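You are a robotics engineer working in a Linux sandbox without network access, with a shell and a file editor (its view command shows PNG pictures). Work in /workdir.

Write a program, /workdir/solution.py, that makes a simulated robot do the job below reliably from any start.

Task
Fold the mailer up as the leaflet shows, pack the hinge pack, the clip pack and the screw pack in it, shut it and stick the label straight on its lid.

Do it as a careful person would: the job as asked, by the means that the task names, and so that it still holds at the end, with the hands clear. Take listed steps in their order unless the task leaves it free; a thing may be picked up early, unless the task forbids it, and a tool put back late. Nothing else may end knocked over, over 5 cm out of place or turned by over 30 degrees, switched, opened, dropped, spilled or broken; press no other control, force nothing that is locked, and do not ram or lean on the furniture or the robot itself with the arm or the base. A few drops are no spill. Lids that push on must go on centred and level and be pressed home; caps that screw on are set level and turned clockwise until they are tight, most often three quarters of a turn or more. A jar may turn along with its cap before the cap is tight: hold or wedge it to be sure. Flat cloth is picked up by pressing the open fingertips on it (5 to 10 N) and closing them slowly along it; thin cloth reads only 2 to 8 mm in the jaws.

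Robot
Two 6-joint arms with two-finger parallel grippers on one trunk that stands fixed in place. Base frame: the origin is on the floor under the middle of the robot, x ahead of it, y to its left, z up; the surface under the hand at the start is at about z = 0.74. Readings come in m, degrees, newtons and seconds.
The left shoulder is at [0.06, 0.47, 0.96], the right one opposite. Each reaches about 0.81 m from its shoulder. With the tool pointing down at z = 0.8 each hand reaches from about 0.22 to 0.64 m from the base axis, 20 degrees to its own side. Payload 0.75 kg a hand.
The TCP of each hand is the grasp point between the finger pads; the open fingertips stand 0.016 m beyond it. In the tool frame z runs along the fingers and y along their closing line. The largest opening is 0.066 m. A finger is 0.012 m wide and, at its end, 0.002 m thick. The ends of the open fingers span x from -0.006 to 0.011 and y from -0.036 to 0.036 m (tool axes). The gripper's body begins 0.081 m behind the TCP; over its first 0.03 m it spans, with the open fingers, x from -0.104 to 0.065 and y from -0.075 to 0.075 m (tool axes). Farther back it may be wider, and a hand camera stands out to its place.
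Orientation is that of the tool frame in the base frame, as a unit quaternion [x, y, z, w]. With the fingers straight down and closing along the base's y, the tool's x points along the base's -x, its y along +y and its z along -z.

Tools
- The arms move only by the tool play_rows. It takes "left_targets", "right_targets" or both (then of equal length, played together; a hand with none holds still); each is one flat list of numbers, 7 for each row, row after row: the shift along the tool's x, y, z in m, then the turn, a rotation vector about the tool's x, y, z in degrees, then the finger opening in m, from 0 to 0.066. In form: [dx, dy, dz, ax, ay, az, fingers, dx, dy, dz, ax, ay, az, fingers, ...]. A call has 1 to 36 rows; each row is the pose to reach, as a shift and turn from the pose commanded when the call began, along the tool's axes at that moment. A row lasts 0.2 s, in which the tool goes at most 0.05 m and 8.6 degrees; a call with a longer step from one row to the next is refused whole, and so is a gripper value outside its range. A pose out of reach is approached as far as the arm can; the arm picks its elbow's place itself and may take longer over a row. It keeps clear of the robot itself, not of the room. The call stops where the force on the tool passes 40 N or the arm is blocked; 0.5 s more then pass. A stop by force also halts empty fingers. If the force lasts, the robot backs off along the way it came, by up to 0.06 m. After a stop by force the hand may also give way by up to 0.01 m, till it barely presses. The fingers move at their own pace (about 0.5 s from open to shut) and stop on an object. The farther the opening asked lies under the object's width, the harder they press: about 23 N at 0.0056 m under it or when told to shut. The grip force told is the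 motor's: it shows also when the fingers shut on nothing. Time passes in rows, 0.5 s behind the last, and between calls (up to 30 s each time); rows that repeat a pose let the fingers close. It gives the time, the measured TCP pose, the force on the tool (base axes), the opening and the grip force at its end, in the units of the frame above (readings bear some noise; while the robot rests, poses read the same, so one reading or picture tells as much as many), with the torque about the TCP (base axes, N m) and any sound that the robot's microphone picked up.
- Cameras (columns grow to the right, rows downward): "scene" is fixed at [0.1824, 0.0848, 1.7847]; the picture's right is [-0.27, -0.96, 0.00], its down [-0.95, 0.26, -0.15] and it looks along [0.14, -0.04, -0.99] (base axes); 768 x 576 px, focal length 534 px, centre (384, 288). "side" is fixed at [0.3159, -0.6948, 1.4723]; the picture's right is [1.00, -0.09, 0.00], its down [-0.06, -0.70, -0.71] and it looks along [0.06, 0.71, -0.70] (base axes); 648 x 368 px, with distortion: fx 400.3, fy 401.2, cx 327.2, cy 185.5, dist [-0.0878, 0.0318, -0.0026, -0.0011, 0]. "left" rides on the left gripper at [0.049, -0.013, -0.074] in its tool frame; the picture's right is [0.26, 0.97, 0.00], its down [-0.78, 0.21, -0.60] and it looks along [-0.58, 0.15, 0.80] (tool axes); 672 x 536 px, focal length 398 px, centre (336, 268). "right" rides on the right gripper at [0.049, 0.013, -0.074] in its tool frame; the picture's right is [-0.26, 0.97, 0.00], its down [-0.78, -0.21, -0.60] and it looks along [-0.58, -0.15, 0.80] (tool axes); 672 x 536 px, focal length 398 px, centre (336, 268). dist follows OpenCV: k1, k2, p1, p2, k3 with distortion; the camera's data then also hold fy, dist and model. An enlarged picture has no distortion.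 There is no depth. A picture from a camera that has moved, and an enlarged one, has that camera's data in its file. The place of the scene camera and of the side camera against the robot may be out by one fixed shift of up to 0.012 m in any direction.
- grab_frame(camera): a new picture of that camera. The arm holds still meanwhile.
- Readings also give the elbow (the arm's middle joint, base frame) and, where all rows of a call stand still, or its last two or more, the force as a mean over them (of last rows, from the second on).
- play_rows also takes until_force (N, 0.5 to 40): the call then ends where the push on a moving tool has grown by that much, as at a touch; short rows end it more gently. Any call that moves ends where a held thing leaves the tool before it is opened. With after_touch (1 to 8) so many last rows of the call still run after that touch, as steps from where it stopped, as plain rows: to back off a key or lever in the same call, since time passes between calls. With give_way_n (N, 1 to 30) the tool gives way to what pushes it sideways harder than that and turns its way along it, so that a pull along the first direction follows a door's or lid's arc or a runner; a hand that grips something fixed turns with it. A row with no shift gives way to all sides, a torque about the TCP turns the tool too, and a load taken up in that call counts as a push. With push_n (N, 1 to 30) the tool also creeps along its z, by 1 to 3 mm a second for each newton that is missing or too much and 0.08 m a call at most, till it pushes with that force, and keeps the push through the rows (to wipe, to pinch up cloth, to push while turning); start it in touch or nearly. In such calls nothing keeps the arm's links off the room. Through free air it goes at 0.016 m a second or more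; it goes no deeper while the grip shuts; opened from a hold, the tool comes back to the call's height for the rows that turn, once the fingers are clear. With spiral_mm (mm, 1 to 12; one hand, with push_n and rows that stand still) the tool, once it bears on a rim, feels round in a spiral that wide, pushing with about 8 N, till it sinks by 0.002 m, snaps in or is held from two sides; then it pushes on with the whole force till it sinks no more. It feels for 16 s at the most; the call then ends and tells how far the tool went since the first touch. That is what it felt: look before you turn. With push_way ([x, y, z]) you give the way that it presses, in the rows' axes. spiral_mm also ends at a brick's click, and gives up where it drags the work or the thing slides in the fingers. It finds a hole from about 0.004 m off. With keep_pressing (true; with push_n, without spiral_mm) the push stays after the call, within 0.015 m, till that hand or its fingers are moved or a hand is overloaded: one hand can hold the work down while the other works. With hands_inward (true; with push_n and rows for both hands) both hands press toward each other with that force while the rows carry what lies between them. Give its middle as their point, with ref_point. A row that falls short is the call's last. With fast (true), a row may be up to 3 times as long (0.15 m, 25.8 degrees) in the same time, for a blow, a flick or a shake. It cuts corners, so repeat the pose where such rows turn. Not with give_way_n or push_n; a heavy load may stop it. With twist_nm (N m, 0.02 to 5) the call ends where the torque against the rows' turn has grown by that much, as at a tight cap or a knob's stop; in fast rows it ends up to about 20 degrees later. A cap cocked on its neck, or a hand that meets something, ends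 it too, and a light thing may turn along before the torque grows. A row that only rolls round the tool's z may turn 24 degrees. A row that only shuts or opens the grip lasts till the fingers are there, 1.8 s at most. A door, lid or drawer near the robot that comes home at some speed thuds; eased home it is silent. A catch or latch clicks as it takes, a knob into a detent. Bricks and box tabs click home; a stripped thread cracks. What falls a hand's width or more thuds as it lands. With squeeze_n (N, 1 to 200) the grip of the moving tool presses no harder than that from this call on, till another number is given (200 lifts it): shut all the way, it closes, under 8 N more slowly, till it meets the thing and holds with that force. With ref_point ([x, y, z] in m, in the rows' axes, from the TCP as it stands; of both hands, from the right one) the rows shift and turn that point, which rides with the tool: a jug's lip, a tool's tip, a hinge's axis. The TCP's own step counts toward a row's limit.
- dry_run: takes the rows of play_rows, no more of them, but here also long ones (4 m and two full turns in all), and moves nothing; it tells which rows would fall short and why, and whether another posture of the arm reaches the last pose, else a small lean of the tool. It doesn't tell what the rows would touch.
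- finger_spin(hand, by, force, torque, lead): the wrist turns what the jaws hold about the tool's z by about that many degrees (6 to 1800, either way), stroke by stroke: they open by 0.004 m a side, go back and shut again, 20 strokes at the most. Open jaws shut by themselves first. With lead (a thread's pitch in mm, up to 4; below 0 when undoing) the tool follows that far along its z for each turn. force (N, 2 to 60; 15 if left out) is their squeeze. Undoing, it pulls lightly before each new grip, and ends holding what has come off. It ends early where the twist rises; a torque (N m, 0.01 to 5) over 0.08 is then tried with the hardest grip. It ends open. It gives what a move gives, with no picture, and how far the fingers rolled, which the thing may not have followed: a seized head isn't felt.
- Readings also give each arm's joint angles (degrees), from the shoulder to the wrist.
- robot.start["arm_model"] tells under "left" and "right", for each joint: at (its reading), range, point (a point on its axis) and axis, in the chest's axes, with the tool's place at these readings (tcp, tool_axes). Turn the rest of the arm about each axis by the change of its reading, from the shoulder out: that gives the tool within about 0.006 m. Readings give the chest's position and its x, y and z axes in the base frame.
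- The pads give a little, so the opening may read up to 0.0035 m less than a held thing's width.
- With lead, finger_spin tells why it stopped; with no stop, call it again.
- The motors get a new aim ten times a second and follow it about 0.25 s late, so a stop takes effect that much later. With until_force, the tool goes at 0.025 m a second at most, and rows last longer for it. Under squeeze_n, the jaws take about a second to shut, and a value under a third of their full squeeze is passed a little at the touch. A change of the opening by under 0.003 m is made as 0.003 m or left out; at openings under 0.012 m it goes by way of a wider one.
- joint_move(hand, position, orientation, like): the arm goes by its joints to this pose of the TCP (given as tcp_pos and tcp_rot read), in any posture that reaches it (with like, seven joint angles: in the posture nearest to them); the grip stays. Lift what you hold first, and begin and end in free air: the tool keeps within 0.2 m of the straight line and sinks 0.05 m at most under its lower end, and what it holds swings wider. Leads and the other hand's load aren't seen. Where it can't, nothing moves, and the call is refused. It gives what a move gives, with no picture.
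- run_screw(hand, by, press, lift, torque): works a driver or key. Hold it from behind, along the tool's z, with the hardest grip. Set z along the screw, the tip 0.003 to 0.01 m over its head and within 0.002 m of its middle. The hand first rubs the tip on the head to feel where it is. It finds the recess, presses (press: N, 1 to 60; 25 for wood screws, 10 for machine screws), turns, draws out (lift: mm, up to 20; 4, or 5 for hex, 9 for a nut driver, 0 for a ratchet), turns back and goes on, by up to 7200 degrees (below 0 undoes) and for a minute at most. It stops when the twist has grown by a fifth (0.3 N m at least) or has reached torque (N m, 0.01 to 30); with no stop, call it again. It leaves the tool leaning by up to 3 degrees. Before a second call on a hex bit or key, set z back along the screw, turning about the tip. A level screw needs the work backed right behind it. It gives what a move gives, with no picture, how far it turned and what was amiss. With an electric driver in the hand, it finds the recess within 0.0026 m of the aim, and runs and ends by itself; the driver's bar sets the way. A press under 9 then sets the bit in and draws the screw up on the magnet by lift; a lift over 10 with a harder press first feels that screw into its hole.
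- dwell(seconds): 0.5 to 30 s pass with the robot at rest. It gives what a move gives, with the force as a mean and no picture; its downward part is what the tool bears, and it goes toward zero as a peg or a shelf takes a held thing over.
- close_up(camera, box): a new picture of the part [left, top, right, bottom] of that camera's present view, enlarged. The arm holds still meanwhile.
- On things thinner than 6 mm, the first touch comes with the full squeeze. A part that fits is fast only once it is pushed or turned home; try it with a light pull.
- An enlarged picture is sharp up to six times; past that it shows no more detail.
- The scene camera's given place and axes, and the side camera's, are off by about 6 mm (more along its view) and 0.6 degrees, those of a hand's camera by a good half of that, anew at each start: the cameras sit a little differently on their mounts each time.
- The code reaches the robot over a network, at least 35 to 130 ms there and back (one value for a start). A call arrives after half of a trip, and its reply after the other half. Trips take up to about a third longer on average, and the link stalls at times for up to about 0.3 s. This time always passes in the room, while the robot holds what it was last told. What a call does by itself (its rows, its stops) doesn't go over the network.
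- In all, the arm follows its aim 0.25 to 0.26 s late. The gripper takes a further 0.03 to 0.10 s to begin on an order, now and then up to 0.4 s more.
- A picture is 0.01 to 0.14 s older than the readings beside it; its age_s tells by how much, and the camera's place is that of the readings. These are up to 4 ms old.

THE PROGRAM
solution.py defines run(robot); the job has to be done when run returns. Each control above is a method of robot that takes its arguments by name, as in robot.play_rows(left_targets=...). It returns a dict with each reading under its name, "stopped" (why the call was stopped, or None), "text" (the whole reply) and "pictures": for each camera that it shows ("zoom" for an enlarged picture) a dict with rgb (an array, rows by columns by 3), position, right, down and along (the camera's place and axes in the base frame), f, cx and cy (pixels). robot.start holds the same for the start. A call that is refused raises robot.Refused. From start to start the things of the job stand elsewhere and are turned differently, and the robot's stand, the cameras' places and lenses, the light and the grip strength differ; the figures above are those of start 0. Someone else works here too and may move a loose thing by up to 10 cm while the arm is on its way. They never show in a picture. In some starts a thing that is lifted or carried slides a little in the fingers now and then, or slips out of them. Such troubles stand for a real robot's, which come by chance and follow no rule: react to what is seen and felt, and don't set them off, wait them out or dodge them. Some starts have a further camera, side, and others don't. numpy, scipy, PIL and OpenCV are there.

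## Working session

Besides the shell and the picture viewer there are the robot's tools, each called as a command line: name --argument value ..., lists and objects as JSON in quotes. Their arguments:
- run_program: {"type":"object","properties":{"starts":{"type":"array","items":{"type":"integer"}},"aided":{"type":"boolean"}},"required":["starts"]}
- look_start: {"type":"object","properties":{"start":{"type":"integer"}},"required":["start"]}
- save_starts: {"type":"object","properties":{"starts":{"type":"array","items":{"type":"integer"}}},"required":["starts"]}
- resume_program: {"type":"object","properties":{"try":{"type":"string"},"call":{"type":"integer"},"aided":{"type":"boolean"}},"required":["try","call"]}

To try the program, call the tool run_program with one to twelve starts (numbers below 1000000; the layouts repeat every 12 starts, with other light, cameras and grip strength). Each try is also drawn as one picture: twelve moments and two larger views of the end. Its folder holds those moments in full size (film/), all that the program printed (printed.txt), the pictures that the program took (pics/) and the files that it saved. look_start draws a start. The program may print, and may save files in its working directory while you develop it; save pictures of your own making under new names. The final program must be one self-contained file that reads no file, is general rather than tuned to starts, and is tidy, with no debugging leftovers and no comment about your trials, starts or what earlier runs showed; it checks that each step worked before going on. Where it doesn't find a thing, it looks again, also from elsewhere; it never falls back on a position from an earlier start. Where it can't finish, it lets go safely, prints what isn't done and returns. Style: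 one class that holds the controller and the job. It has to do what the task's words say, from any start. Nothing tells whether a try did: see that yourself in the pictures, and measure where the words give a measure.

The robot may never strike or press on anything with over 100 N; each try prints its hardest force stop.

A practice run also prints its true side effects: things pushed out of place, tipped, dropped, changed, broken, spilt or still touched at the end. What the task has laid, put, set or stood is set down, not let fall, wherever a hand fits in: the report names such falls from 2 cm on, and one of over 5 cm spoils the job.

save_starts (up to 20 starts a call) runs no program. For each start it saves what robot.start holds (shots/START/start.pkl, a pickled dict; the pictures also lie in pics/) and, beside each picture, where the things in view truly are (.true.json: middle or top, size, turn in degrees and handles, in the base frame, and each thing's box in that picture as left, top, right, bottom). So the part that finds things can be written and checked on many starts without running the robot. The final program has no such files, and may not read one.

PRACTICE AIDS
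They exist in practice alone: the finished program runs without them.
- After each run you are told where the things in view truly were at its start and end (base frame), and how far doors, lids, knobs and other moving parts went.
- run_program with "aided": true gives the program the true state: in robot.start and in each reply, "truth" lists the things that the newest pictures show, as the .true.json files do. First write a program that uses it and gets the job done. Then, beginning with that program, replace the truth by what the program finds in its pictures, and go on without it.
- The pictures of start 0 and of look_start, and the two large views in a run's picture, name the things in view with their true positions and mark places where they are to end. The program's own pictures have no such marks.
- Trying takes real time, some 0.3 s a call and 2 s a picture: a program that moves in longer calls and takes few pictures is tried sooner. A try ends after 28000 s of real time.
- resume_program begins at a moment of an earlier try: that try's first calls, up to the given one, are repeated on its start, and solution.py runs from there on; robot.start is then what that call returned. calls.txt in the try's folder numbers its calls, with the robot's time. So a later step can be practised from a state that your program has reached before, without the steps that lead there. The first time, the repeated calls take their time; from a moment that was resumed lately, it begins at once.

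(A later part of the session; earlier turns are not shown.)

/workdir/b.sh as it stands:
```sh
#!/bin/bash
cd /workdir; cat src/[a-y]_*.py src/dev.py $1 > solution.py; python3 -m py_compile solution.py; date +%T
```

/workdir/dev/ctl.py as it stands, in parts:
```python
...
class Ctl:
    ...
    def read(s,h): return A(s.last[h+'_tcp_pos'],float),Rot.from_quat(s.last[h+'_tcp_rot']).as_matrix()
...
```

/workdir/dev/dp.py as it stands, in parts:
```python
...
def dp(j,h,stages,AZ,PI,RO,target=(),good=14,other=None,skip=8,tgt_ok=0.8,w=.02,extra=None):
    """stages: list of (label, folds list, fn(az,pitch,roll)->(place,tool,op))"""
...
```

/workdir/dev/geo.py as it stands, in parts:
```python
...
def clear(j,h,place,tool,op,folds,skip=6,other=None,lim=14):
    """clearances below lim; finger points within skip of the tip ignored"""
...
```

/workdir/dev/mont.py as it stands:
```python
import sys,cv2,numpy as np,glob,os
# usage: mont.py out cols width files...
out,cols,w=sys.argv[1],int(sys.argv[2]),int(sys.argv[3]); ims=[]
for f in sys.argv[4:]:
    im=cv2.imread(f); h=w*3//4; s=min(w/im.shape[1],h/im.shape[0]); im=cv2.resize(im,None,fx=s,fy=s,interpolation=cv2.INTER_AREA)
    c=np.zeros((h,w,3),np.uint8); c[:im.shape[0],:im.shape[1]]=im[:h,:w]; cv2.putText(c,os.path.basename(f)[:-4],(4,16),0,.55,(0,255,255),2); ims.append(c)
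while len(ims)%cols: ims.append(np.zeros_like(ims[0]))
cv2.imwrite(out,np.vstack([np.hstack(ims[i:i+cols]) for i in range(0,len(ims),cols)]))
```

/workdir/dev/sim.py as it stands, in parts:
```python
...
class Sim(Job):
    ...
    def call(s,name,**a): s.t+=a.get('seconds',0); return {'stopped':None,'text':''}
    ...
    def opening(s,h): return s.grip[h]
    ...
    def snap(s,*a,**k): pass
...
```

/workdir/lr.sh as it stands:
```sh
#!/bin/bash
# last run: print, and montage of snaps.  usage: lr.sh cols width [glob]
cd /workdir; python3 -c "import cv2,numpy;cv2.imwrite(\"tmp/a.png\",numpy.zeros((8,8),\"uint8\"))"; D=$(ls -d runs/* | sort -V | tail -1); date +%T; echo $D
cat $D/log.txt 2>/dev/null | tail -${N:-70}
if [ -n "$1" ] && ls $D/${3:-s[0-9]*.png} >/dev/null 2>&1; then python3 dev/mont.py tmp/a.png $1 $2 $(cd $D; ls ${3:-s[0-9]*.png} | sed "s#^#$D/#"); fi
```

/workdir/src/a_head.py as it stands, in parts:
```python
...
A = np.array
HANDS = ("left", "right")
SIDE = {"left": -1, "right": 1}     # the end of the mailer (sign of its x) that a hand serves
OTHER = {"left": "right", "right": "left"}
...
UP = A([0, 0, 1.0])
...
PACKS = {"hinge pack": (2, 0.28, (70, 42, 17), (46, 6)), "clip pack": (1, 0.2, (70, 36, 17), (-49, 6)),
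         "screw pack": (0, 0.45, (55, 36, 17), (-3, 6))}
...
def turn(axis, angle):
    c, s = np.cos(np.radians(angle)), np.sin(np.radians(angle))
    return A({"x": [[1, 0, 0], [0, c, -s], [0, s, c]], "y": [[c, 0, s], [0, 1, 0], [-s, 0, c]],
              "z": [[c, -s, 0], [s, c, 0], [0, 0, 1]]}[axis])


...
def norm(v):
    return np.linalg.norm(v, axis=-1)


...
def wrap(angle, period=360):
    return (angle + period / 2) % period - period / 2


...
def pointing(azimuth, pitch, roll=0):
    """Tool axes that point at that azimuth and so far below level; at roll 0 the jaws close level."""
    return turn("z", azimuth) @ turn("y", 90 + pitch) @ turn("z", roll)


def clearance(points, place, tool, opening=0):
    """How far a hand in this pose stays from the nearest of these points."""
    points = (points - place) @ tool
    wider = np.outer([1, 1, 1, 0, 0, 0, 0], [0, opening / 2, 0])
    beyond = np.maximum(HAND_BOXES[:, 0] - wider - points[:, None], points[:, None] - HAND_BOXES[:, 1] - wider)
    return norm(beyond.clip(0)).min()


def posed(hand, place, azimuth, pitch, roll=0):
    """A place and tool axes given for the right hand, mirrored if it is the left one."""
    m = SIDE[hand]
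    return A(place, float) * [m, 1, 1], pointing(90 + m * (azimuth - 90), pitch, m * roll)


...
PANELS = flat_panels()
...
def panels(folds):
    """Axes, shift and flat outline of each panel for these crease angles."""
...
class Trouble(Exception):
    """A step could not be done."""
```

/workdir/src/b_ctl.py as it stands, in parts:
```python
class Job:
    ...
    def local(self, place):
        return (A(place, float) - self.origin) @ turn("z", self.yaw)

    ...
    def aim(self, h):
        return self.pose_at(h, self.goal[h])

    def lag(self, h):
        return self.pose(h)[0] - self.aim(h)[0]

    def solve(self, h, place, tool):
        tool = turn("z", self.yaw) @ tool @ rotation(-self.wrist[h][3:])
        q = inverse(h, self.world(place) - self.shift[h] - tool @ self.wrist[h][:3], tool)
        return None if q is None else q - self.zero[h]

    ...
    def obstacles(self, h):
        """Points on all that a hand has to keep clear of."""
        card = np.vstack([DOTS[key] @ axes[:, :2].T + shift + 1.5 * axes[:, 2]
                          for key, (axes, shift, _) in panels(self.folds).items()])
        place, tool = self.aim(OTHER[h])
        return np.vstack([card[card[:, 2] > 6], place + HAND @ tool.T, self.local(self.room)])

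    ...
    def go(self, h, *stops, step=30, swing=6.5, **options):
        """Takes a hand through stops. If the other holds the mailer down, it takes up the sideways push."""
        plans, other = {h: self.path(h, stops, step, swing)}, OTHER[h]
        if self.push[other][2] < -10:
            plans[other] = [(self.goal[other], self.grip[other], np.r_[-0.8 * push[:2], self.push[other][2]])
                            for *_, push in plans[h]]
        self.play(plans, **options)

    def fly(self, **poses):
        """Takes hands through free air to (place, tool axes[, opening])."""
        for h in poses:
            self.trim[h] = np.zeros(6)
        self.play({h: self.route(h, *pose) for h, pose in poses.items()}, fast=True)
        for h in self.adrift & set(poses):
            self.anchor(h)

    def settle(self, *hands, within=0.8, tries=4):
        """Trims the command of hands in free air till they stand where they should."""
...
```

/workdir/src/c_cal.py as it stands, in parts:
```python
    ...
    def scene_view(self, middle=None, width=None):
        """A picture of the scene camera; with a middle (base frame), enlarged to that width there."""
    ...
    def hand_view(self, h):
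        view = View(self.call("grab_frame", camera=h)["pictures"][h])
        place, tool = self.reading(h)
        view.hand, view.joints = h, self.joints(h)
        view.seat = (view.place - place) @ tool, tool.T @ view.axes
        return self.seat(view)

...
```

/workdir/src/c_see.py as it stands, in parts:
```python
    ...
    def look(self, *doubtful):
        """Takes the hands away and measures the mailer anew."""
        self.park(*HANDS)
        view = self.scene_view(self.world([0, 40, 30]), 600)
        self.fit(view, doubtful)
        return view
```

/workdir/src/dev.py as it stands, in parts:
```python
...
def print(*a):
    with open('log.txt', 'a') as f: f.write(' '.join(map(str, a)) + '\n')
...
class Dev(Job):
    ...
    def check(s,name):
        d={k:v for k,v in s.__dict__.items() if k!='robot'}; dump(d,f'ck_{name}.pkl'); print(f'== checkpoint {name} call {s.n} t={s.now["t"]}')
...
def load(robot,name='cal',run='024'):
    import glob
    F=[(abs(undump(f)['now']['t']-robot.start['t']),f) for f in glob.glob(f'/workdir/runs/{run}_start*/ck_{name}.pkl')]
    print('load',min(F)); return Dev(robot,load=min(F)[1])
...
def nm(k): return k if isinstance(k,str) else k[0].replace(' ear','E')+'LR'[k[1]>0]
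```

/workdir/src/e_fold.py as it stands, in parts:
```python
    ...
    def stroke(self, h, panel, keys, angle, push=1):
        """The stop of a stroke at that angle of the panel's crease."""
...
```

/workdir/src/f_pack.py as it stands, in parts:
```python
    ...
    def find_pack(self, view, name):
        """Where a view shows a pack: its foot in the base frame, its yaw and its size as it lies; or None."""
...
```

```bash
cd /workdir; cat >> src/f_pack.py <<'E'

    def grasp_for(self, h, foot, yaw):
        """Fingertip place and tool axes with which a hand takes a pack by its long sides."""
        place, points = self.local(foot) + 6 * UP, self.obstacles(h)
        place[2] += 3 * (abs(place[:2]) < [90, 54]).all()

        def ease(tool):
            joints = [self.solve(h, place + up * UP, tool) for up in (0, 60)]
            if any(q is None for q in joints):
                return -1
            return min(15, clearance(points, place, tool, 60), *(min(q[2] - 20, q[4] - 10, 175 - abs(q[5])) for q in joints))

        tool = max((pointing(yaw - self.yaw + flip, pitch, 180) for pitch in (72, 81, 60, 90) for flip in (0, 180)), key=ease)
        if ease(tool) < 0:
            raise Trouble("a pack is out of reach")
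        return place, tool

    def holding(self, h, width):
        if abs(self.opening(h) + 1.5 - width) > 5:
            raise Trouble("the pack is not in the fingers")

    def take_pack(self, h, name, foot, yaw):
        """Checks a pack's place from close by, grips it gently and lifts it; gives its size as it lies."""
        for _ in range(3):
            place, tool = self.grasp_for(h, foot, yaw)
            self.fly(**{h: (place + 62 * UP + 12 * tool[:, 0], tool, 66)})
            self.call("dwell", seconds=0.5)
            seen = self.find_pack(self.hand_view(h), name)
            if seen is None:
                raise Trouble(f"the {name} is not where it was")
            steady = norm(seen[0] - foot) < 14 and abs(wrap(seen[1] - yaw, 180)) < 20
            print('seen', name, seen, self.cost, seen[0] - foot)
            foot, yaw, size = seen
            if steady:
                break
        else:
            raise Trouble(f"the {name} keeps moving")
        place, tool = self.grasp_for(h, foot, yaw)
        self.fly(**{h: (place + (size[2] + 15) * UP, tool, size[1] + 20)})
        self.settle(h, within=1.5)
        self.go(h, (place + (size[2] - 17) * UP,), step=10)
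        if self.lag(h)[2] > 4:
            raise Trouble(f"a finger came down on the {name}")
        self.go(h, (None, None, 0), (None,), (None,), squeeze_n=12)
        self.holding(h, size[1])
        self.go(h, (place + (size[2] + 25) * UP,), step=12)
        self.holding(h, size[1])
        return size

    def put_pack(self, h, name, size):
        """Carries a pack round the lid's wing and sets it down in its place, the hand leaning off the side wall."""
        x, y = PACKS[name][3]
        place, tool = A([x, y, size[2] - 8 + abs(x) / 12]), turn("y", -x / 4) @ pointing(90, 72, 180)
        above = place + 70 * UP + [0, -14, 0]
        if abs(self.aim(h)[0][0]) > 130:
            self.fly(**{h: (above + [200 * SIDE[h] - x, -25, 0], tool)})
            self.holding(h, size[1])
        self.go(h, (self.aim(h)[0] * [1, 1, 0] + above * UP,), (above, tool), step=25)
        self.holding(h, size[1])
        self.go(h, (place + 24 * UP,), step=15)
        self.settle(h, within=1.2)
        self.go(h, (place,), (None, None, None, -3 * UP), step=6)
        self.holding(h, size[1])
        self.ang('down')
        self.go(h, (None, None, size[1] + 6, 0 * UP), (None,))
        self.go(h, (place - 25 * tool[:, 2],), (above + 15 * UP,), step=12)
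E
cat > dev/e27.py <<'E'
def main(robot):
    j=load(robot,'right','064'); s=self=j; h='left'
    v=j.scene_view(A([430,300,j.table]),720); j.keep('packs',v)
    j.ang()
    P={n:j.find_pack(v,n) for n in PACKS}
    for n,p in P.items(): print(n,p,p[0][:2]-1000*A(j.T[n]['centre'][:2]),wrap(p[1]-j.T[n]['yaw'],180))
    for n in PACKS:
        j.trace=1
        size=j.take_pack(h,n,*P[n][:2]); j.snap('took',cams=('left',))
        j.put_pack(h,n,size); j.trace=0; j.snap('put',cams=('left',))
        t=j.T[n]; print('   -->',n,j.local(1000*A(t['centre'])),t['yaw']-j.yaw,t['tilt'])
    v=j.look()
    for n in PACKS:
        p=j.find_pack(v,n); t=j.T[n]; print(n,j.local(p[0]),p[1]-j.yaw,p[2],j.cost,'true',j.local(1000*A(t['centre'])),t['yaw']-j.yaw)
    j.check('packed')
E
./b.sh dev/e27.py
```

```text
09:53:24
```

resume_program --try "064_start4" --call 477 --aided true

```text
start 4: the program ran to its end; ended at 788 s after 68 calls; force stops 0; side effects: none; picture: runs/065_start4/film.png
truly, at the start (base frame, m): mailer middle [0.445, 0.052, 0.741], turned 132.0 degrees; hinge pack middle [0.326, 0.297, 0.748], turned 48.0 degrees; mailer inside top [0.442, 0.049, 0.743], turned 132.0 degrees; clip pack middle [0.466, 0.257, 0.748], turned -32.0 degrees; screw pack middle [0.52, 0.369, 0.748], turned -151.0 degrees; label middle [0.499, -0.4, 0.815], turned -89.0 degrees; mailer right inner wall middle [0.32, 0.191, 0.741], turned to 0.0 degrees (shut 90.0, open 0.0); mailer right wall top middle [0.34, 0.169, 0.741], turned to 0.0 degrees (shut 90.0, open 0.0); mailer lid middle [0.324, -0.056, 0.741], turned to -0.0 degrees (shut 90.0, open 0.0); mailer right outer wall middle [0.361, 0.146, 0.741], turned to -0.0 degrees (shut 90.0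, open 0.0); mailer back wall middle [0.384, -0.002, 0.741], turned to -0.0 degrees (shut 90.0, open 0.0); mailer right front ear middle [0.425, 0.194, 0.741], turned to -0.0 degrees (shut 90.0, open 0.0); mailer left lid wing middle [0.395, -0.136, 0.741], turned to 0.0 degrees (shut 90.0, open 0.0); mailer tuck flap middle [0.268, -0.107, 0.741], turned to -0.0 degrees (shut 90.0, open 0.0); mailer left back ear middle [0.464, -0.09, 0.741], turned to 0.0 degrees (shut 90.0, open 0.0); mailer right lid wing middle [0.252, 0.023, 0.741], turned to 0.0 degrees (shut 90.0, open 0.0)
truly, at the end (base frame, m): mailer middle [0.381, 0.046, 0.741], turned -91.0 degrees; hinge pack middle [0.386, -0.001, 0.751], turned 2.0 degrees; mailer inside top [0.385, 0.046, 0.743], turned -91.0 degrees; clip pack middle [0.389, 0.098, 0.751], turned 180.0 degrees; screw pack middle [0.384, 0.05, 0.751], turned 179.0 degrees; label middle [0.499, -0.4, 0.815], turned -89.0 degrees; mailer left lid wing middle [0.434, 0.152, 0.85], turned to 10.0 degrees (shut 90.0, open 0.0); label feeder middle [0.539, -0.399, 0.777], turned -89.0 degrees; mailer left wall top middle [0.382, 0.142, 0.797], turned to 80.8 degrees (shut 90.0, open 0.0); mailer left front ear middle [0.351, 0.142, 0.768], turned to 89.5 degrees (shut 90.0, open 0.0); mailer left outer wall middle [0.382, 0.145, 0.769], turned to 89.6 degrees (shut 90.0, open 0.0); mailer left inner wall middle [0.382, 0.138, 0.771], turned to 98.4 degrees (shut 90.0, open 0.0); mailer right lid wing middle [0.435, -0.061, 0.85], turned to 0.1 degrees (shut 90.0, open 0.0); mailer tuck flap middle [0.437, 0.046, 0.925], turned to 0.1 degrees (shut 90.0, open 0.0); mailer right wall top middle [0.379, -0.049, 0.797], turned to 80.5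 degrees (shut 90.0, open 0.0); mailer lid middle [0.436, 0.046, 0.849], turned to -0.1 degrees (shut 90.0, open 0.0)
truly, parts that move: mailer right inner wall turns from 90 (shut) to 0 (open) degrees: 0 at the start, 0 to 109.2 on the way, 98.7 at the end; mailer right wall top turns from 90 (shut) to 0 (open) degrees: 0 at the start, 0 to 99.6 on the way, 80.5 at the end; mailer lid turns from 90 (shut) to 0 (open) degrees: -0 at the start, -0.1 to -0 on the way, -0.1 at the end; mailer right outer wall turns from 90 (shut) to 0 (open) degrees: -0 at the start, -0 to 90.5 on the way, 89.6 at the end; mailer back wall turns from 90 (shut) to 0 (open) degrees: -0 at the start, -0 to 89.4 on the way, 89.4 at the end; mailer right front ear turns from 90 (shut) to 0 (open) degrees: -0 at the start, -0 to 90.9 on the way, 89.5 at the end; mailer left lid wing turns from 90 (shut) to 0 (open) degrees: 0 at the start, 0 to 10 on the way, 10 at the end; mailer tuck flap turns from 90 (shut) to 0 (open) degrees: -0 at the start, -0 to 0.1 on the way, 0.1 at the end
```

```bash
cd /workdir; N=90 ./lr.sh 4 450 | sed 's/Lfe=90 Liw=9. Llidwing=10 Low=90 Lwt=8.//' | cut -c1-200
```

```text
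09:56:08
runs/065_start4
load (0.20000000000004547, '/workdir/runs/064_start4/ck_right.pkl')
  ##  box [-5.  2.  1.] 0 tilt 0  Lbe=90  Rwt=80
hinge pack (array([328.75, 292.78, 739.87]), np.float64(47.07909094214184), array([70, 42, 17])) [ 2.75 -4.22] -0.9209090578581538
clip pack (array([465.97, 250.65, 739.87]), np.float64(-32.65685722380494), array([70, 36, 17])) [-0.03 -6.35] -0.6568572238049342
screw pack (array([521.21, 361.65, 739.87]), np.float64(29.021753339782407), array([55, 36, 17])) [ 1.21 -7.35] 0.021753339782435432
seen hinge pack (array([326.53, 292.01, 739.87]), np.float64(47.121494605195366), array([70, 42, 17])) 8.643253197706578 [-2.21 -0.76  0.  ]
   484 t=707.7 l p=[-248.5  -58.9    5.9] e=[-0.3 -0.8 -0.1] F=[0. 0. 0.] op=63
   485 t=710.1 l p=[-248.4  -60.5    4.7] e=[-0.2 -2.3 -1.3] F=[0. 0. 0.] op=41
   486 t=711.4 l p=[-248.6  -59.7   47.1] e=[-0.5 -1.6 -0.9] F=[0. 0. 0.] op=41
  ## took box [-5.  2.  1.] 0 tilt 0  bw=89 fw=89 Lbe=90 
   489 t=715.9 l p=[ 44.7 -11.1  80.1] e=[-1.3 -3.1 -2.8] F=[0. 0. 0.] op=41
   490 t=717.4 l p=[44.7  4.  33.9] e=[-1.3 -2.  -2.9] F=[0. 0. 0.] op=41
   491 t=718.1 l p=[47.3  6.7 37.6] e=[1.3 0.7 0.8] F=[0. 0. 0.] op=41
   492 t=718.9 l p=[46.5  8.3 38.1] e=[0.5 2.3 1.3] F=[0. 0. 0.] op=41
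   493 t=719.7 l p=[47.   5.8 37.5] e=[ 1.  -0.2  0.7] F=[0. 0. 0.] op=41
   494 t=720.4 l p=[46.7  4.9 37. ] e=[ 0.7 -1.1  0.2] F=[0. 0. 0.] op=41
   495 t=722.1 l p=[43.6  3.6 10.9] e=[-2.4 -2.4 -1.9] F=[ 0.  0. -3.] op=41
  ## down box [-5.  2.  1.] 0 tilt 0  bw=89 fw=89 Liw=98 Rbe=90 Rfe=90 Riw=99 Row=90 Rwt=80
   497 t=723.1 l p=[44.4  4.3  9.6] e=[-1.6 -1.7 -3.2] F=[0. 0. 0.] op=48
   498 t=725.5 l p=[44.5 -8.8 97.9] e=[-1.5 -0.8  0.1] F=[0. 0. 0.] op=48
  ## put box [-5.  2.  1.] 0 tilt 0  bw=89 fw=89 Rbe=90 Rfe=90 Riw=99 Row=90 Rwt=80
   --> hinge pack [38.22  7.75 11.13] 90.48071530654127 0
seen clip pack (array([466.57, 250.86, 739.87]), np.float64(-32.566473191389335), array([70, 36, 17])) 5.765772461022222 [0.59 0.21 0.  ]
   504 t=734.8 l p=[-211.1   84.6   38.2] e=[-0.5  1.7  0.2] F=[0. 0. 0.] op=56
   505 t=735.6 l p=[-210.5   84.8   39.1] e=[0.1 1.8 1.1] F=[0. 0. 0.] op=56
   506 t=736.3 l p=[-211.    82.8   38. ] e=[-0.3 -0.1  0. ] F=[0. 0. 0.] op=56
   507 t=737.7 l p=[-210.2   81.6    5.1] e=[ 0.5 -1.4 -0.9] F=[0. 0. 0.] op=56
   508 t=739.9 l p=[-209.    83.4    3.9] e=[ 1.7  0.5 -2.1] F=[0. 0. 0.] op=35
   509 t=741.3 l p=[-210.1   79.9   46.1] e=[ 0.6 -3.  -1.9] F=[0. 0. 0.] op=35
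  ## took box [-5.  2.  1.] 0 tilt 0  bw=89 fw=89 Lbe=90 
   512 t=748.5 l p=[-50.9 -10.7  80.7] e=[-1.9 -2.7 -2.4] F=[0. 0. 0.] op=35
   513 t=749.9 l p=[-50.3   4.2  35.4] e=[-1.3 -1.8 -1.7] F=[0. 0. 0.] op=35
   514 t=750.6 l p=[-49.4   6.   35.8] e=[-0.4 -0.  -1.3] F=[0. 0. 0.] op=35
   515 t=751.4 l p=[-49.    6.6  37.6] e=[0.  0.6 0.5] F=[0. 0. 0.] op=35
   516 t=753.0 l p=[-48.5   6.   13. ] e=[ 0.5 -0.  -0.1] F=[ 0.  0. -3.] op=35
  ## down box [-5.  2.  1.] 0 tilt 0  bw=89 fw=89 Lbe=90  Riw=99
   518 t=754.0 l p=[-49.8   7.2  11.2] e=[-0.8  1.2 -1.9] F=[0. 0. 0.] op=42
   519 t=756.4 l p=[-49.2  -7.9  98.6] e=[-0.2  0.1  0.5] F=[0. 0. 0.] op=42
  ## put box [-5.  2.  1.] 0 tilt 0  bw=89 fw=89 Lbe=90 
   --> clip pack [-53.85   9.37  11.13] -87.51928469345873 0
seen screw pack (array([521.61, 362.54, 739.87]), np.float64(28.872560958050418), array([55, 36, 17])) 5.4272823767650875 [0.4  0.89 0.  ]
   525 t=763.4 l p=[-322.4  134.5   36.9] e=[ 1.3 -0.5 -1.1] F=[0. 0. 0.] op=56
   526 t=764.2 l p=[-324.8  134.2   38.6] e=[-1.  -0.9  0.6] F=[0. 0. 0.] op=56
   527 t=765.6 l p=[-324.8  135.3    6.8] e=[-1.1  0.2  0.8] F=[0. 0. 0.] op=56
   528 t=767.8 l p=[-325.   136.     6.3] e=[-1.2  0.9  0.3] F=[0. 0. 0.] op=35
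   529 t=769.1 l p=[-326.7  132.9   46.6] e=[-3.  -2.2 -1.4] F=[0. 0. 0.] op=35
  ## took box [-5.  2.  1.] 0 tilt 0  bw=89 Lbe=90 
   532 t=773.3 l p=[ -3.8 -11.1  77.1] e=[-0.8 -3.1 -2.2] F=[0. 0. 0.] op=35
   533 t=774.7 l p=[-3.7  4.4 31.6] e=[-0.7 -1.6 -1.6] F=[0. 0. 0.] op=35
   534 t=775.4 l p=[-2.8  6.7 32. ] e=[ 0.2  0.7 -1.3] F=[0. 0. 0.] op=35
   535 t=776.2 l p=[-2.2  6.7 34.6] e=[0.8 0.7 1.3] F=[0. 0. 0.] op=35
   536 t=777.2 l p=[-4.   6.  32.5] e=[-1.  -0.  -0.8] F=[0. 0. 0.] op=35
   537 t=777.9 l p=[-4.6  5.2 31.7] e=[-1.6 -0.8 -1.5] F=[0. 0. 0.] op=35
   538 t=779.5 l p=[-2.6  5.   9.4] e=[ 0.4 -1.   0.1] F=[ 0.  0. -3.] op=35
  ## down box [-5.  2.  1.] 0 tilt 0  bw=89 fw=89 Lbe=90 Lfe=90 Liw=98 Low=90 Lwt=81 Rfe=90 Riw=99 Row=90
   540 t=780.5 l p=[-2.9  4.6  7.3] e=[ 0.1 -1.4 -2. ] F=[0. 0. 0.] op=42
   541 t=782.9 l p=[-3.4 -8.6 95.4] e=[-0.4 -0.6  1.1] F=[0. 0. 0.] op=42
  ## put box [-4.  3.  1.] 0 tilt 0  bw=89 fw=89  Rwt=80
   --> screw pack [-7.74  5.56 11.13] 270.48071530654124 0
  ## look box [-5.  2.  1.] 0 tilt 0  Lbe=90  Rwt=80
     fit 0.775 [378.5  41.5] -91.4 front=91 back=89 frontEL=89(90) frontER=90 backEL=89(90) backER=90 wingL=13(10) outerL=90(90) outerR=90 topL=90(81) topR=90(80) innerL=90(98) innerR=90
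hinge pack [47.77  4.14  0.  ] 88.65767925898673 [70 42 17] 61.44095385390801 true [42.35  8.51 11.13] 93.36352558376902
clip pack [-51.18   8.45   0.  ] 90.46904106576987 [70 36 17] 37.81059728220055 true [-56.7    9.16  11.13] 271.36352558376905
screw pack [-2.58  5.55  0.  ] 91.19629838912533 [55 36 17] 15.603024569144726 true [-8.59  5.3  11.13] 270.36352558376905
== checkpoint packed call 545 t=787.4
```

View /workdir/tmp/a.png

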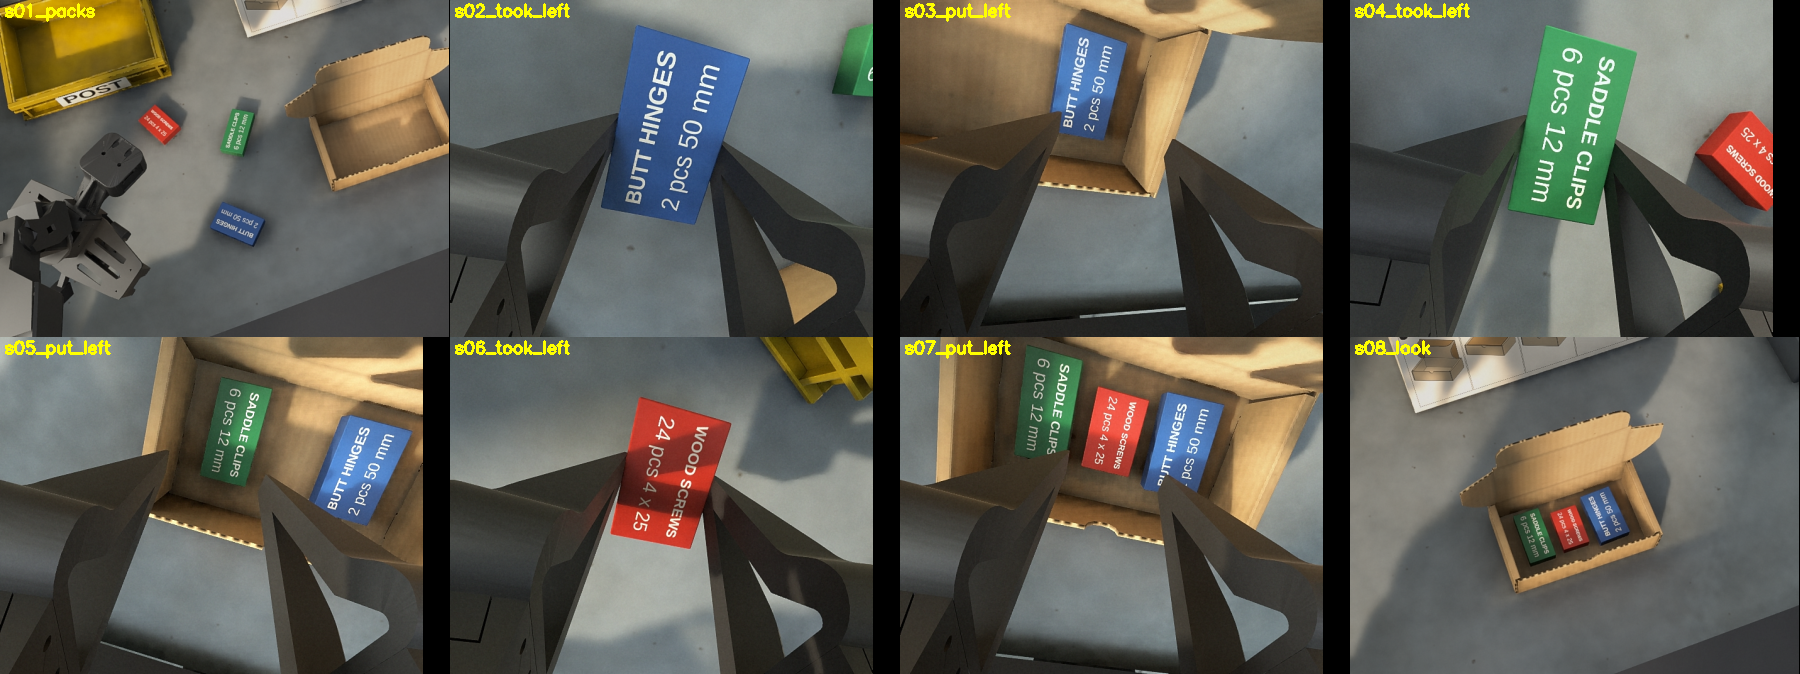

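```bash
cd /workdir; cat dev/dp.py; cat tmp/s2.py; ls pics tmp | head -80
```

```text
exec(open('/workdir/dev/geo.py').read())
import itertools
def branches(j,h,p,t):
    q=j.solve(h,p,t); return [] if q is None else [q]
def dp(j,h,stages,AZ,PI,RO,target=(),good=14,other=None,skip=8,tgt_ok=0.8,w=.02,extra=None):
    """stages: list of (label, folds list, fn(az,pitch,roll)->(place,tool,op))"""
    layers=[]
    for lab,FF,fn in stages:
        L=[]
        for apr in itertools.product(AZ,PI,RO):
            p,t,op=fn(*apr); Q=[q for q in branches(j,h,p,t) if abs(q[4])>24 and (np.minimum(q-JOINT_MIN,JOINT_MAX-q)>6).all() and q[2]>30]
            if not Q: continue
            cost=extra(lab,*apr) if extra else 0; worst=None
            for F in FF:
                c,_=clear(j,h,p,t,op,F,skip=skip,lim=good+6,other=other); c.pop('sing',0); c.pop('joint',0)
                for k,v in c.items():
                    x=8*max(0,tgt_ok-v[0]) if k in target else max(0,good+(6 if k in('stand','feeder','leaflet') else 0)-v[0])**2/10
                    cost+=x/len(FF)
                if cost>60: break
            else:
                for q in Q: L.append((cost+max(0,35-abs(q[4]))*.2,apr,q,c))
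        if not L: print('no pose for',lab); return
        layers.append(L)
    best=A([n[0] for n in layers[0]]); back=[]
    for a,b in zip(layers,layers[1:]):
        qa,qb=A([n[2] for n in a]),A([n[2] for n in b]); d=abs(qa[:,None]-qb[None])
        T=best[:,None]+w*(d**2).sum(2)/10+1e3*(qa[:,None,4]*qb[None,:,4]<0)
        back.append(T.argmin(0)); best=T.min(0)+[n[0] for n in b]
    i=best.argmin(); print('cost',best[i].round(1)); path=[i]
    for bk in back[::-1]: path.append(bk[path[-1]])
    for (lab,*_),L,i in zip(stages,layers,path[::-1]): print('  ',lab,L[i][1],round(L[i][0],1),L[i][2].round(),L[i][3])
exec(open('/workdir/dev/sim.py').read())
s=Sim(380,{'back':46,('wing',-1):13}); s.raise_front(151); print('--'); s.park(*HANDS); s.crease_back(151); s.park(*HANDS); print('--')
s.hold_end('right')
for n in EARS: s.fold_ear('left',n,149)
s.nudge('left','back'); s.nudge('left','front')
s.release('right'); s.park(*HANDS)
pics:

tmp:
a.png
b.png
cal.pkl
cal.py
cal2.py
calsets.pkl
f_blank.png
f_left00.png
f_left01.png
f_left02.png
f_left03.png
f_left04.png
f_left05.png
f_left06.png
f_left07.png
f_left08.png
f_left09.png
f_left10.png
f_left11.png
f_left12.png
f_left13.png
f_left14.png
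f_left15.png
f_left16.png
f_left17.png
f_left18.png
f_left19.png
f_left20.png
f_left21.png
f_right00.png
f_right01.png
f_right02.png
f_right03.png
f_right04.png
f_right05.png
f_right06.png
f_right07.png
f_right08.png
f_right09.png
f_right10.png
f_right11.png
f_right12.png
f_right13.png
f_right14.png
f_right15.png
f_right16.png
f_right17.png
f_right18.png
f_right19.png
f_right20.png
f_right21.png
fing.py
leaf.png
o1
o2
p1.py
p2.py
rect.py
s1.py
s2.py
s3.py
s4.py
scenes0.png
scenes1.png
scenes2.png
space.py
stiff.py
```

View /workdir/tmp/leaf.png

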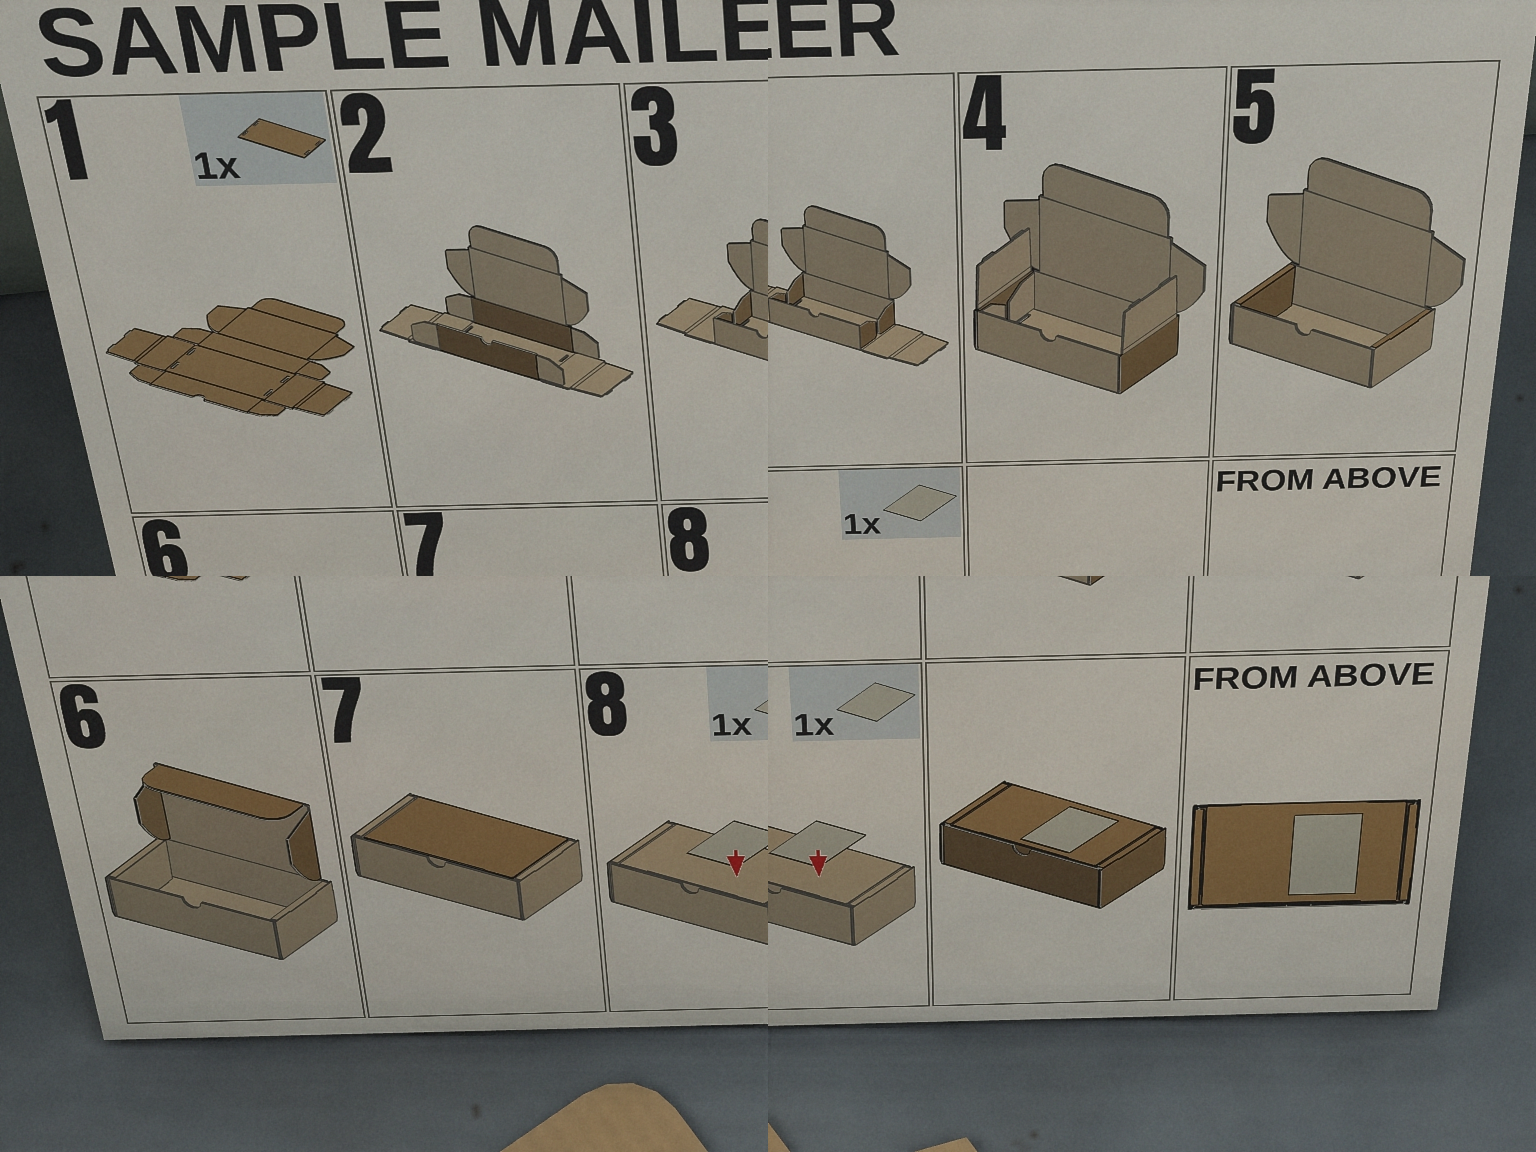

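```bash
cd /workdir
cat > tmp/g1.py <<'E'
exec(open('/workdir/dev/dp.py').read())
j=J; j.origin=A([380,40,740.]); 
F={k:90. for k in list(PANELS)[1:] if k not in('lid','tuck') and k[0]!='wing'}; F=j.folds={**dict.fromkeys(list(PANELS)[1:],0.),**F}
for h in HANDS:
  for az in (205,225,245):
    for roll in (90,-90):
      o=[]
      for a in (0,40,80,120):
        f={**F,'tuck':a}; axes,shift,_=panels(f)['tuck']; p,t=posed(h,(55,228,1.5),az,0,roll)
        c,q=clear(j,h,axes@p+shift,axes@t,3,f,lim=14); c.pop('tuck',0); o.append(f"{None if q is None else q.round()} {c}")
      print(h,az,roll,'\n     '.join(o))
print('holds')
for h in HANDS:
  for pitch in (60,70):
    for roll in (0,180):
      p,t=posed(h,(96,-10,58.5),180,pitch,roll); c,q=clear(j,h,p,t,66,{**F,'lid':60,('wing',1):90,('wing',-1):90},lim=14,skip=0); print(h,pitch,roll,None if q is None else q.round(),{k:v for k,v in c.items() if k[:3] in('lid','win','sta','fee','joi','sin')})
E
python3 tmp/g1.py
```

```text
left 205 90 [  26.   26.  104.   85.   55. -123.] {'lid': (10.7, 'f-6')}
     [ 31.  22. 120. 118.  47. 173.] {'lid': (10.7, 'f-6'), 'joint': (2.0, 5)}
     [ 34.  29. 126. 145.  65. 113.] {'lid': (10.7, 'f-6')}
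     [ 33.  44. 120. 146.  89.  72.] {'front': (13.7, 'd405'), 'lid': (5.8, 'f-30'), 'wingL': (5.6, 'f-75'), 'outerL': (12.2, 'd405'), 'topL': (14.0, 'd405')}
left 205 -90 [ 26.  27. 104.  86.  55.  56.] {'lid': (9.9, 'f+6')}
     [ 30.  22. 119. 118.  47.  -7.] {'lid': (9.9, 'f-6')}
     [ 33.  29. 126. 145.  65. -67.] {'lid': (9.9, 'f+6'), 'wingL': (13.2, 'f+27')}
     [  32.   44.  120.  145.   89. -108.] {'lid': (2.4, 'f+30'), 'wingL': (-1.4, 'f+60')}
left 225 90 [ 31.  23.  96.  54.  49. -92.] {'lid': (13.6, 'f-6')}
     None {'lid': (13.6, 'f-6'), 'REACH': (-99, '')}
     None {'lid': (13.6, 'f-6'), 'REACH': (-99, '')}
     None {'front': (12.6, 'd405'), 'lid': (8.4, 'f-6'), 'frontEL': (3.0, 'rail'), 'backEL': (5.8, 'rail'), 'outerL': (-0.7, 'rail'), 'topL': (1.2, 'rail'), 'innerL': (6.3, 'rail'), 'packs': (8.5, 'body'), 'REACH': (-99, '')}
left 225 -90 [31. 23. 96. 54. 49. 88.] {'lid': (12.9, 'f-6')}
     [ 40.  14. 120. 123.  18.  -4.] {'lid': (12.9, 'f-6')}
     None {'lid': (12.9, 'f+6'), 'REACH': (-99, '')}
     None {'front': (12.0, 'cam'), 'lid': (7.8, 'f+6'), 'backEL': (13.2, 'rail'), 'wingL': (12.1, 'f+27'), 'outerL': (9.9, 'rail'), 'topL': (10.1, 'rail'), 'innerL': (12.2, 'cam'), 'packs': (8.5, 'body'), 'REACH': (-99, '')}
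left 245 90 [ 37.  26.  82.  23.  59. -63.] {}
     [ 50.  13. 112. -49.  14.  -6.] {'sing': (14, '')}
     [  60.   27.  125. -139.   58.   76.] {}
     [  56.   54.  113. -154.  106.   70.] {'front': (2.5, 'rail'), 'lid': (10.9, 'f-6'), 'frontEL': (-0.8, 'rail'), 'backEL': (3.8, 'rail'), 'outerL': (-1.0, 'rail'), 'topL': (-0.3, 'rail'), 'innerL': (-0.9, 'rail'), 'table': (1.0, 'body'), 'packs': (2.0, 'body')}
left 245 -90 [ 37.  26.  83.  23.  58. 117.] {}
     [ 50.  13. 113. -49.  13. 175.] {'joint': (0.4, 5), 'sing': (13, '')}
     [  59.   26.  126. -140.   58. -104.] {}
     [  56.   54.  114. -155.  106. -110.] {'front': (2.7, 'body'), 'lid': (10.6, 'f+6'), 'frontEL': (-0.9, 'rail'), 'backEL': (4.2, 'rail'), 'outerL': (-1.5, 'rail'), 'topL': (-0.2, 'rail'), 'innerL': (-1.4, 'rail'), 'table': (1.0, 'body'), 'packs': (2.0, 'body')}
right 205 90 [  35.   32.   93.   87.   48. -116.] {'lid': (10.7, 'f-6')}
     [ 40.  28. 108. 124.  38. 175.] {'lid': (10.7, 'f+6'), 'joint': (0.2, 5)}
     [ 44.  34. 115. 154.  57. 112.] {'lid': (10.7, 'f+6')}
     [ 43.  47. 109. 155.  80.  73.] {'front': (13.7, 'd405'), 'lid': (5.8, 'f+30'), 'wingR': (5.6, 'f+75'), 'outerR': (12.2, 'd405'), 'topR': (14.0, 'd405')}
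right 205 -90 [35. 32. 93. 87. 48. 63.] {'lid': (9.9, 'f-6')}
     [ 40.  28. 108. 124.  39.  -5.] {'lid': (9.9, 'f+6')}
     [ 44.  34. 114. 154.  57. -68.] {'lid': (9.9, 'f-6'), 'wingR': (13.2, 'f-27')}
     [  42.   47.  109.  155.   80. -107.] {'lid': (2.4, 'f-30'), 'wingR': (-1.4, 'f-60')}
right 225 90 [ 39.  31.  82.  49.  47. -79.] {'lid': (13.6, 'f+6')}
     None {'lid': (13.6, 'f+6'), 'REACH': (-99, '')}
     [  56.   32.  116. -167.   51.   90.] {'lid': (13.6, 'f+6'), 'joint': (7.9, 3)}
     None {'front': (12.6, 'd405'), 'lid': (8.4, 'f+6'), 'frontER': (3.0, 'rail'), 'backER': (5.8, 'rail'), 'outerR': (-0.7, 'rail'), 'topR': (1.2, 'rail'), 'innerR': (6.3, 'rail'), 'REACH': (-99, '')}
right 225 -90 [ 39.  31.  83.  49.  46. 100.] {'lid': (12.9, 'f-6')}
     [ 48.  22. 107. 127.   9.  -2.] {'lid': (12.9, 'f+6'), 'sing': (9, '')}
     [  55.   32.  116. -168.   52.  -89.] {'lid': (12.9, 'f-6'), 'joint': (7.3, 3)}
     None {'front': (12.0, 'cam'), 'lid': (7.8, 'f-6'), 'backER': (13.2, 'rail'), 'wingR': (12.1, 'f-27'), 'outerR': (9.9, 'rail'), 'topR': (10.1, 'rail'), 'innerR': (12.2, 'cam'), 'REACH': (-99, '')}
right 245 90 [ 44.  37.  63.  20.  63. -52.] {}
     [ 57.  24.  96. -44.  22.  -7.] {}
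     [  66.   34.  108. -128.   54.   65.] {}
     [  62.   58.   97. -150.   96.   63.] {'front': (2.5, 'rail'), 'lid': (10.9, 'f+6'), 'frontER': (-0.8, 'rail'), 'backER': (3.8, 'rail'), 'outerR': (-1.0, 'rail'), 'topR': (-0.3, 'rail'), 'innerR': (-0.9, 'rail'), 'table': (1.0, 'body')}
right 245 -90 [ 44.  36.  64.  20.  63. 127.] {}
     [ 57.  23.  97. -44.  21. 173.] {'joint': (1.9, 5)}
     [  65.   34.  109. -129.   54. -114.] {}
     [  62.   58.   98. -150.   96. -117.] {'front': (2.7, 'body'), 'lid': (10.6, 'f-6'), 'frontER': (-0.9, 'rail'), 'backER': (4.2, 'rail'), 'outerR': (-1.5, 'rail'), 'topR': (-0.2, 'rail'), 'innerR': (-1.4, 'rail'), 'table': (1.0, 'body')}
holds
left 60 0 [ 36.  25. 112.  47.  33. -92.] {'lid': (4.5, 'f+9'), 'wingL': (2.7, 'f+0')}
left 60 180 [ 36.  25. 113.  48.  33.  87.] {'lid': (5.8, 'f-9'), 'wingL': (2.7, 'f-0')}
left 70 0 [ 40.  26. 107.  26.  37. -69.] {'lid': (2.5, 'f+12'), 'wingL': (2.4, 'f+0')}
left 70 180 [ 40.  26. 107.  26.  37. 110.] {'lid': (4.0, 'f-9'), 'wingL': (2.4, 'f-0')}
right 60 0 [ 45.  32.  99.  40.  34. -76.] {'lid': (4.5, 'f-9'), 'wingR': (2.7, 'f-0')}
right 60 180 [ 45.  32.  99.  40.  33. 103.] {'lid': (5.8, 'f+9'), 'wingR': (2.7, 'f+0')}
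right 70 0 [ 48.  34.  92.  20.  41. -56.] {'lid': (2.5, 'f-12'), 'wingR': (2.4, 'f-0')}
right 70 180 [ 48.  34.  92.  21.  41. 123.] {'lid': (4.0, 'f+9'), 'wingR': (2.4, 'f+0')}
```

```bash
cd /workdir; cat > tmp/g2.py <<'E'
exec(open('/workdir/dev/dp.py').read())
j=J; j.origin=A([380,float(sys.argv[2]),740.]); 
F={k:90. for k in list(PANELS)[1:] if k not in('lid','tuck') and k[0]!='wing'}; F=j.folds={**dict.fromkeys(list(PANELS)[1:],0.),**F,'tuck':66}
h=sys.argv[1]; w=('wing',SIDE[h]); o=OTHER[h]
other=(*posed(o,(96,-10,58.5),180,66,180),66)
def st(a):
    f={**F,w:a}
    def fn(az,p,r): 
        pl,t,op,_=j.stroke(h,w,[(0,123,170,-2.5,az,p,r,0,1)],a); return pl,t,0
    return (a,[f],fn)
dp(j,h,[st(a) for a in (0,30,60,90,120,145,168)],range(110,230,10),range(15,70,10),range(-90,181,30),target=(nm(w),),other=other,skip=10,tgt_ok=1.5)
E
(python3 tmp/g2.py left 40 > tmp/o1 &  python3 tmp/g2.py right 40 > tmp/o2; wait); cat tmp/o1 tmp/o2
```

```text
cost 8.0
   0 (210, 15, 180) 0.0 [15. 50. 80. 69. 92. 48.] {'wingL': (2.0, 'f+12')}
   30 (200, 15, 180) 0.0 [15. 43. 96. 76. 82. 41.] {'wingL': (5.6, 'f+12')}
   60 (190, 15, 180) 0.0 [ 17.  38. 108.  87.  74.  35.] {'wingL': (9.2, 'f+12')}
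   90 (180, 15, 180) 0.0 [ 21.  34. 117. 101.  67.  29.] {'wingL': (12.2, 'f-12')}
   120 (170, 15, 180) 0.0 [ 26.  32. 122. 117.  61.  23.] {'wingL': (9.2, 'f-12')}
   145 (160, 15, 180) 0.0 [ 32.  31. 125. 135.  57.  17.] {'lid': (17.4, 'f-30'), 'wingL': (6.4, 'f-12')}
   168 (150, 15, 180) 3.0 [ 37.  31. 126. 152.  54.  11.] {'lid': (8.5, 'f-12'), 'wingL': (3.7, 'f-12')}
cost 8.5
   0 (200, 15, -90) 0.8 [ 23.  48.  84.  81.  78. 139.] {'wingR': (1.4, 'f-12')}
   30 (200, 15, -90) 0.0 [ 24.  46.  89.  82.  77. 137.] {'wingR': (5.1, 'f-12')}
   60 (190, 15, -90) 0.0 [ 27.  41. 101.  94.  68. 130.] {'wingR': (8.8, 'f-12')}
   90 (180, 15, -90) 0.0 [ 32.  37. 109. 109.  60. 123.] {'wingR': (12.2, 'f-12')}
   120 (170, 15, -90) 0.0 [ 37.  36. 113. 126.  54. 116.] {'wingR': (9.2, 'f-12')}
   145 (160, 15, -90) 0.0 [ 42.  35. 114. 143.  49. 109.] {'lid': (18.6, 'f-12'), 'wingR': (6.3, 'f-12')}
   168 (150, 15, -90) 3.2 [ 47.  35. 114. 162.  45.  99.] {'lid': (8.3, 'f-12'), 'tuck': (19.3, 'f-45'), 'wingR': (3.6, 'f-12')}
```

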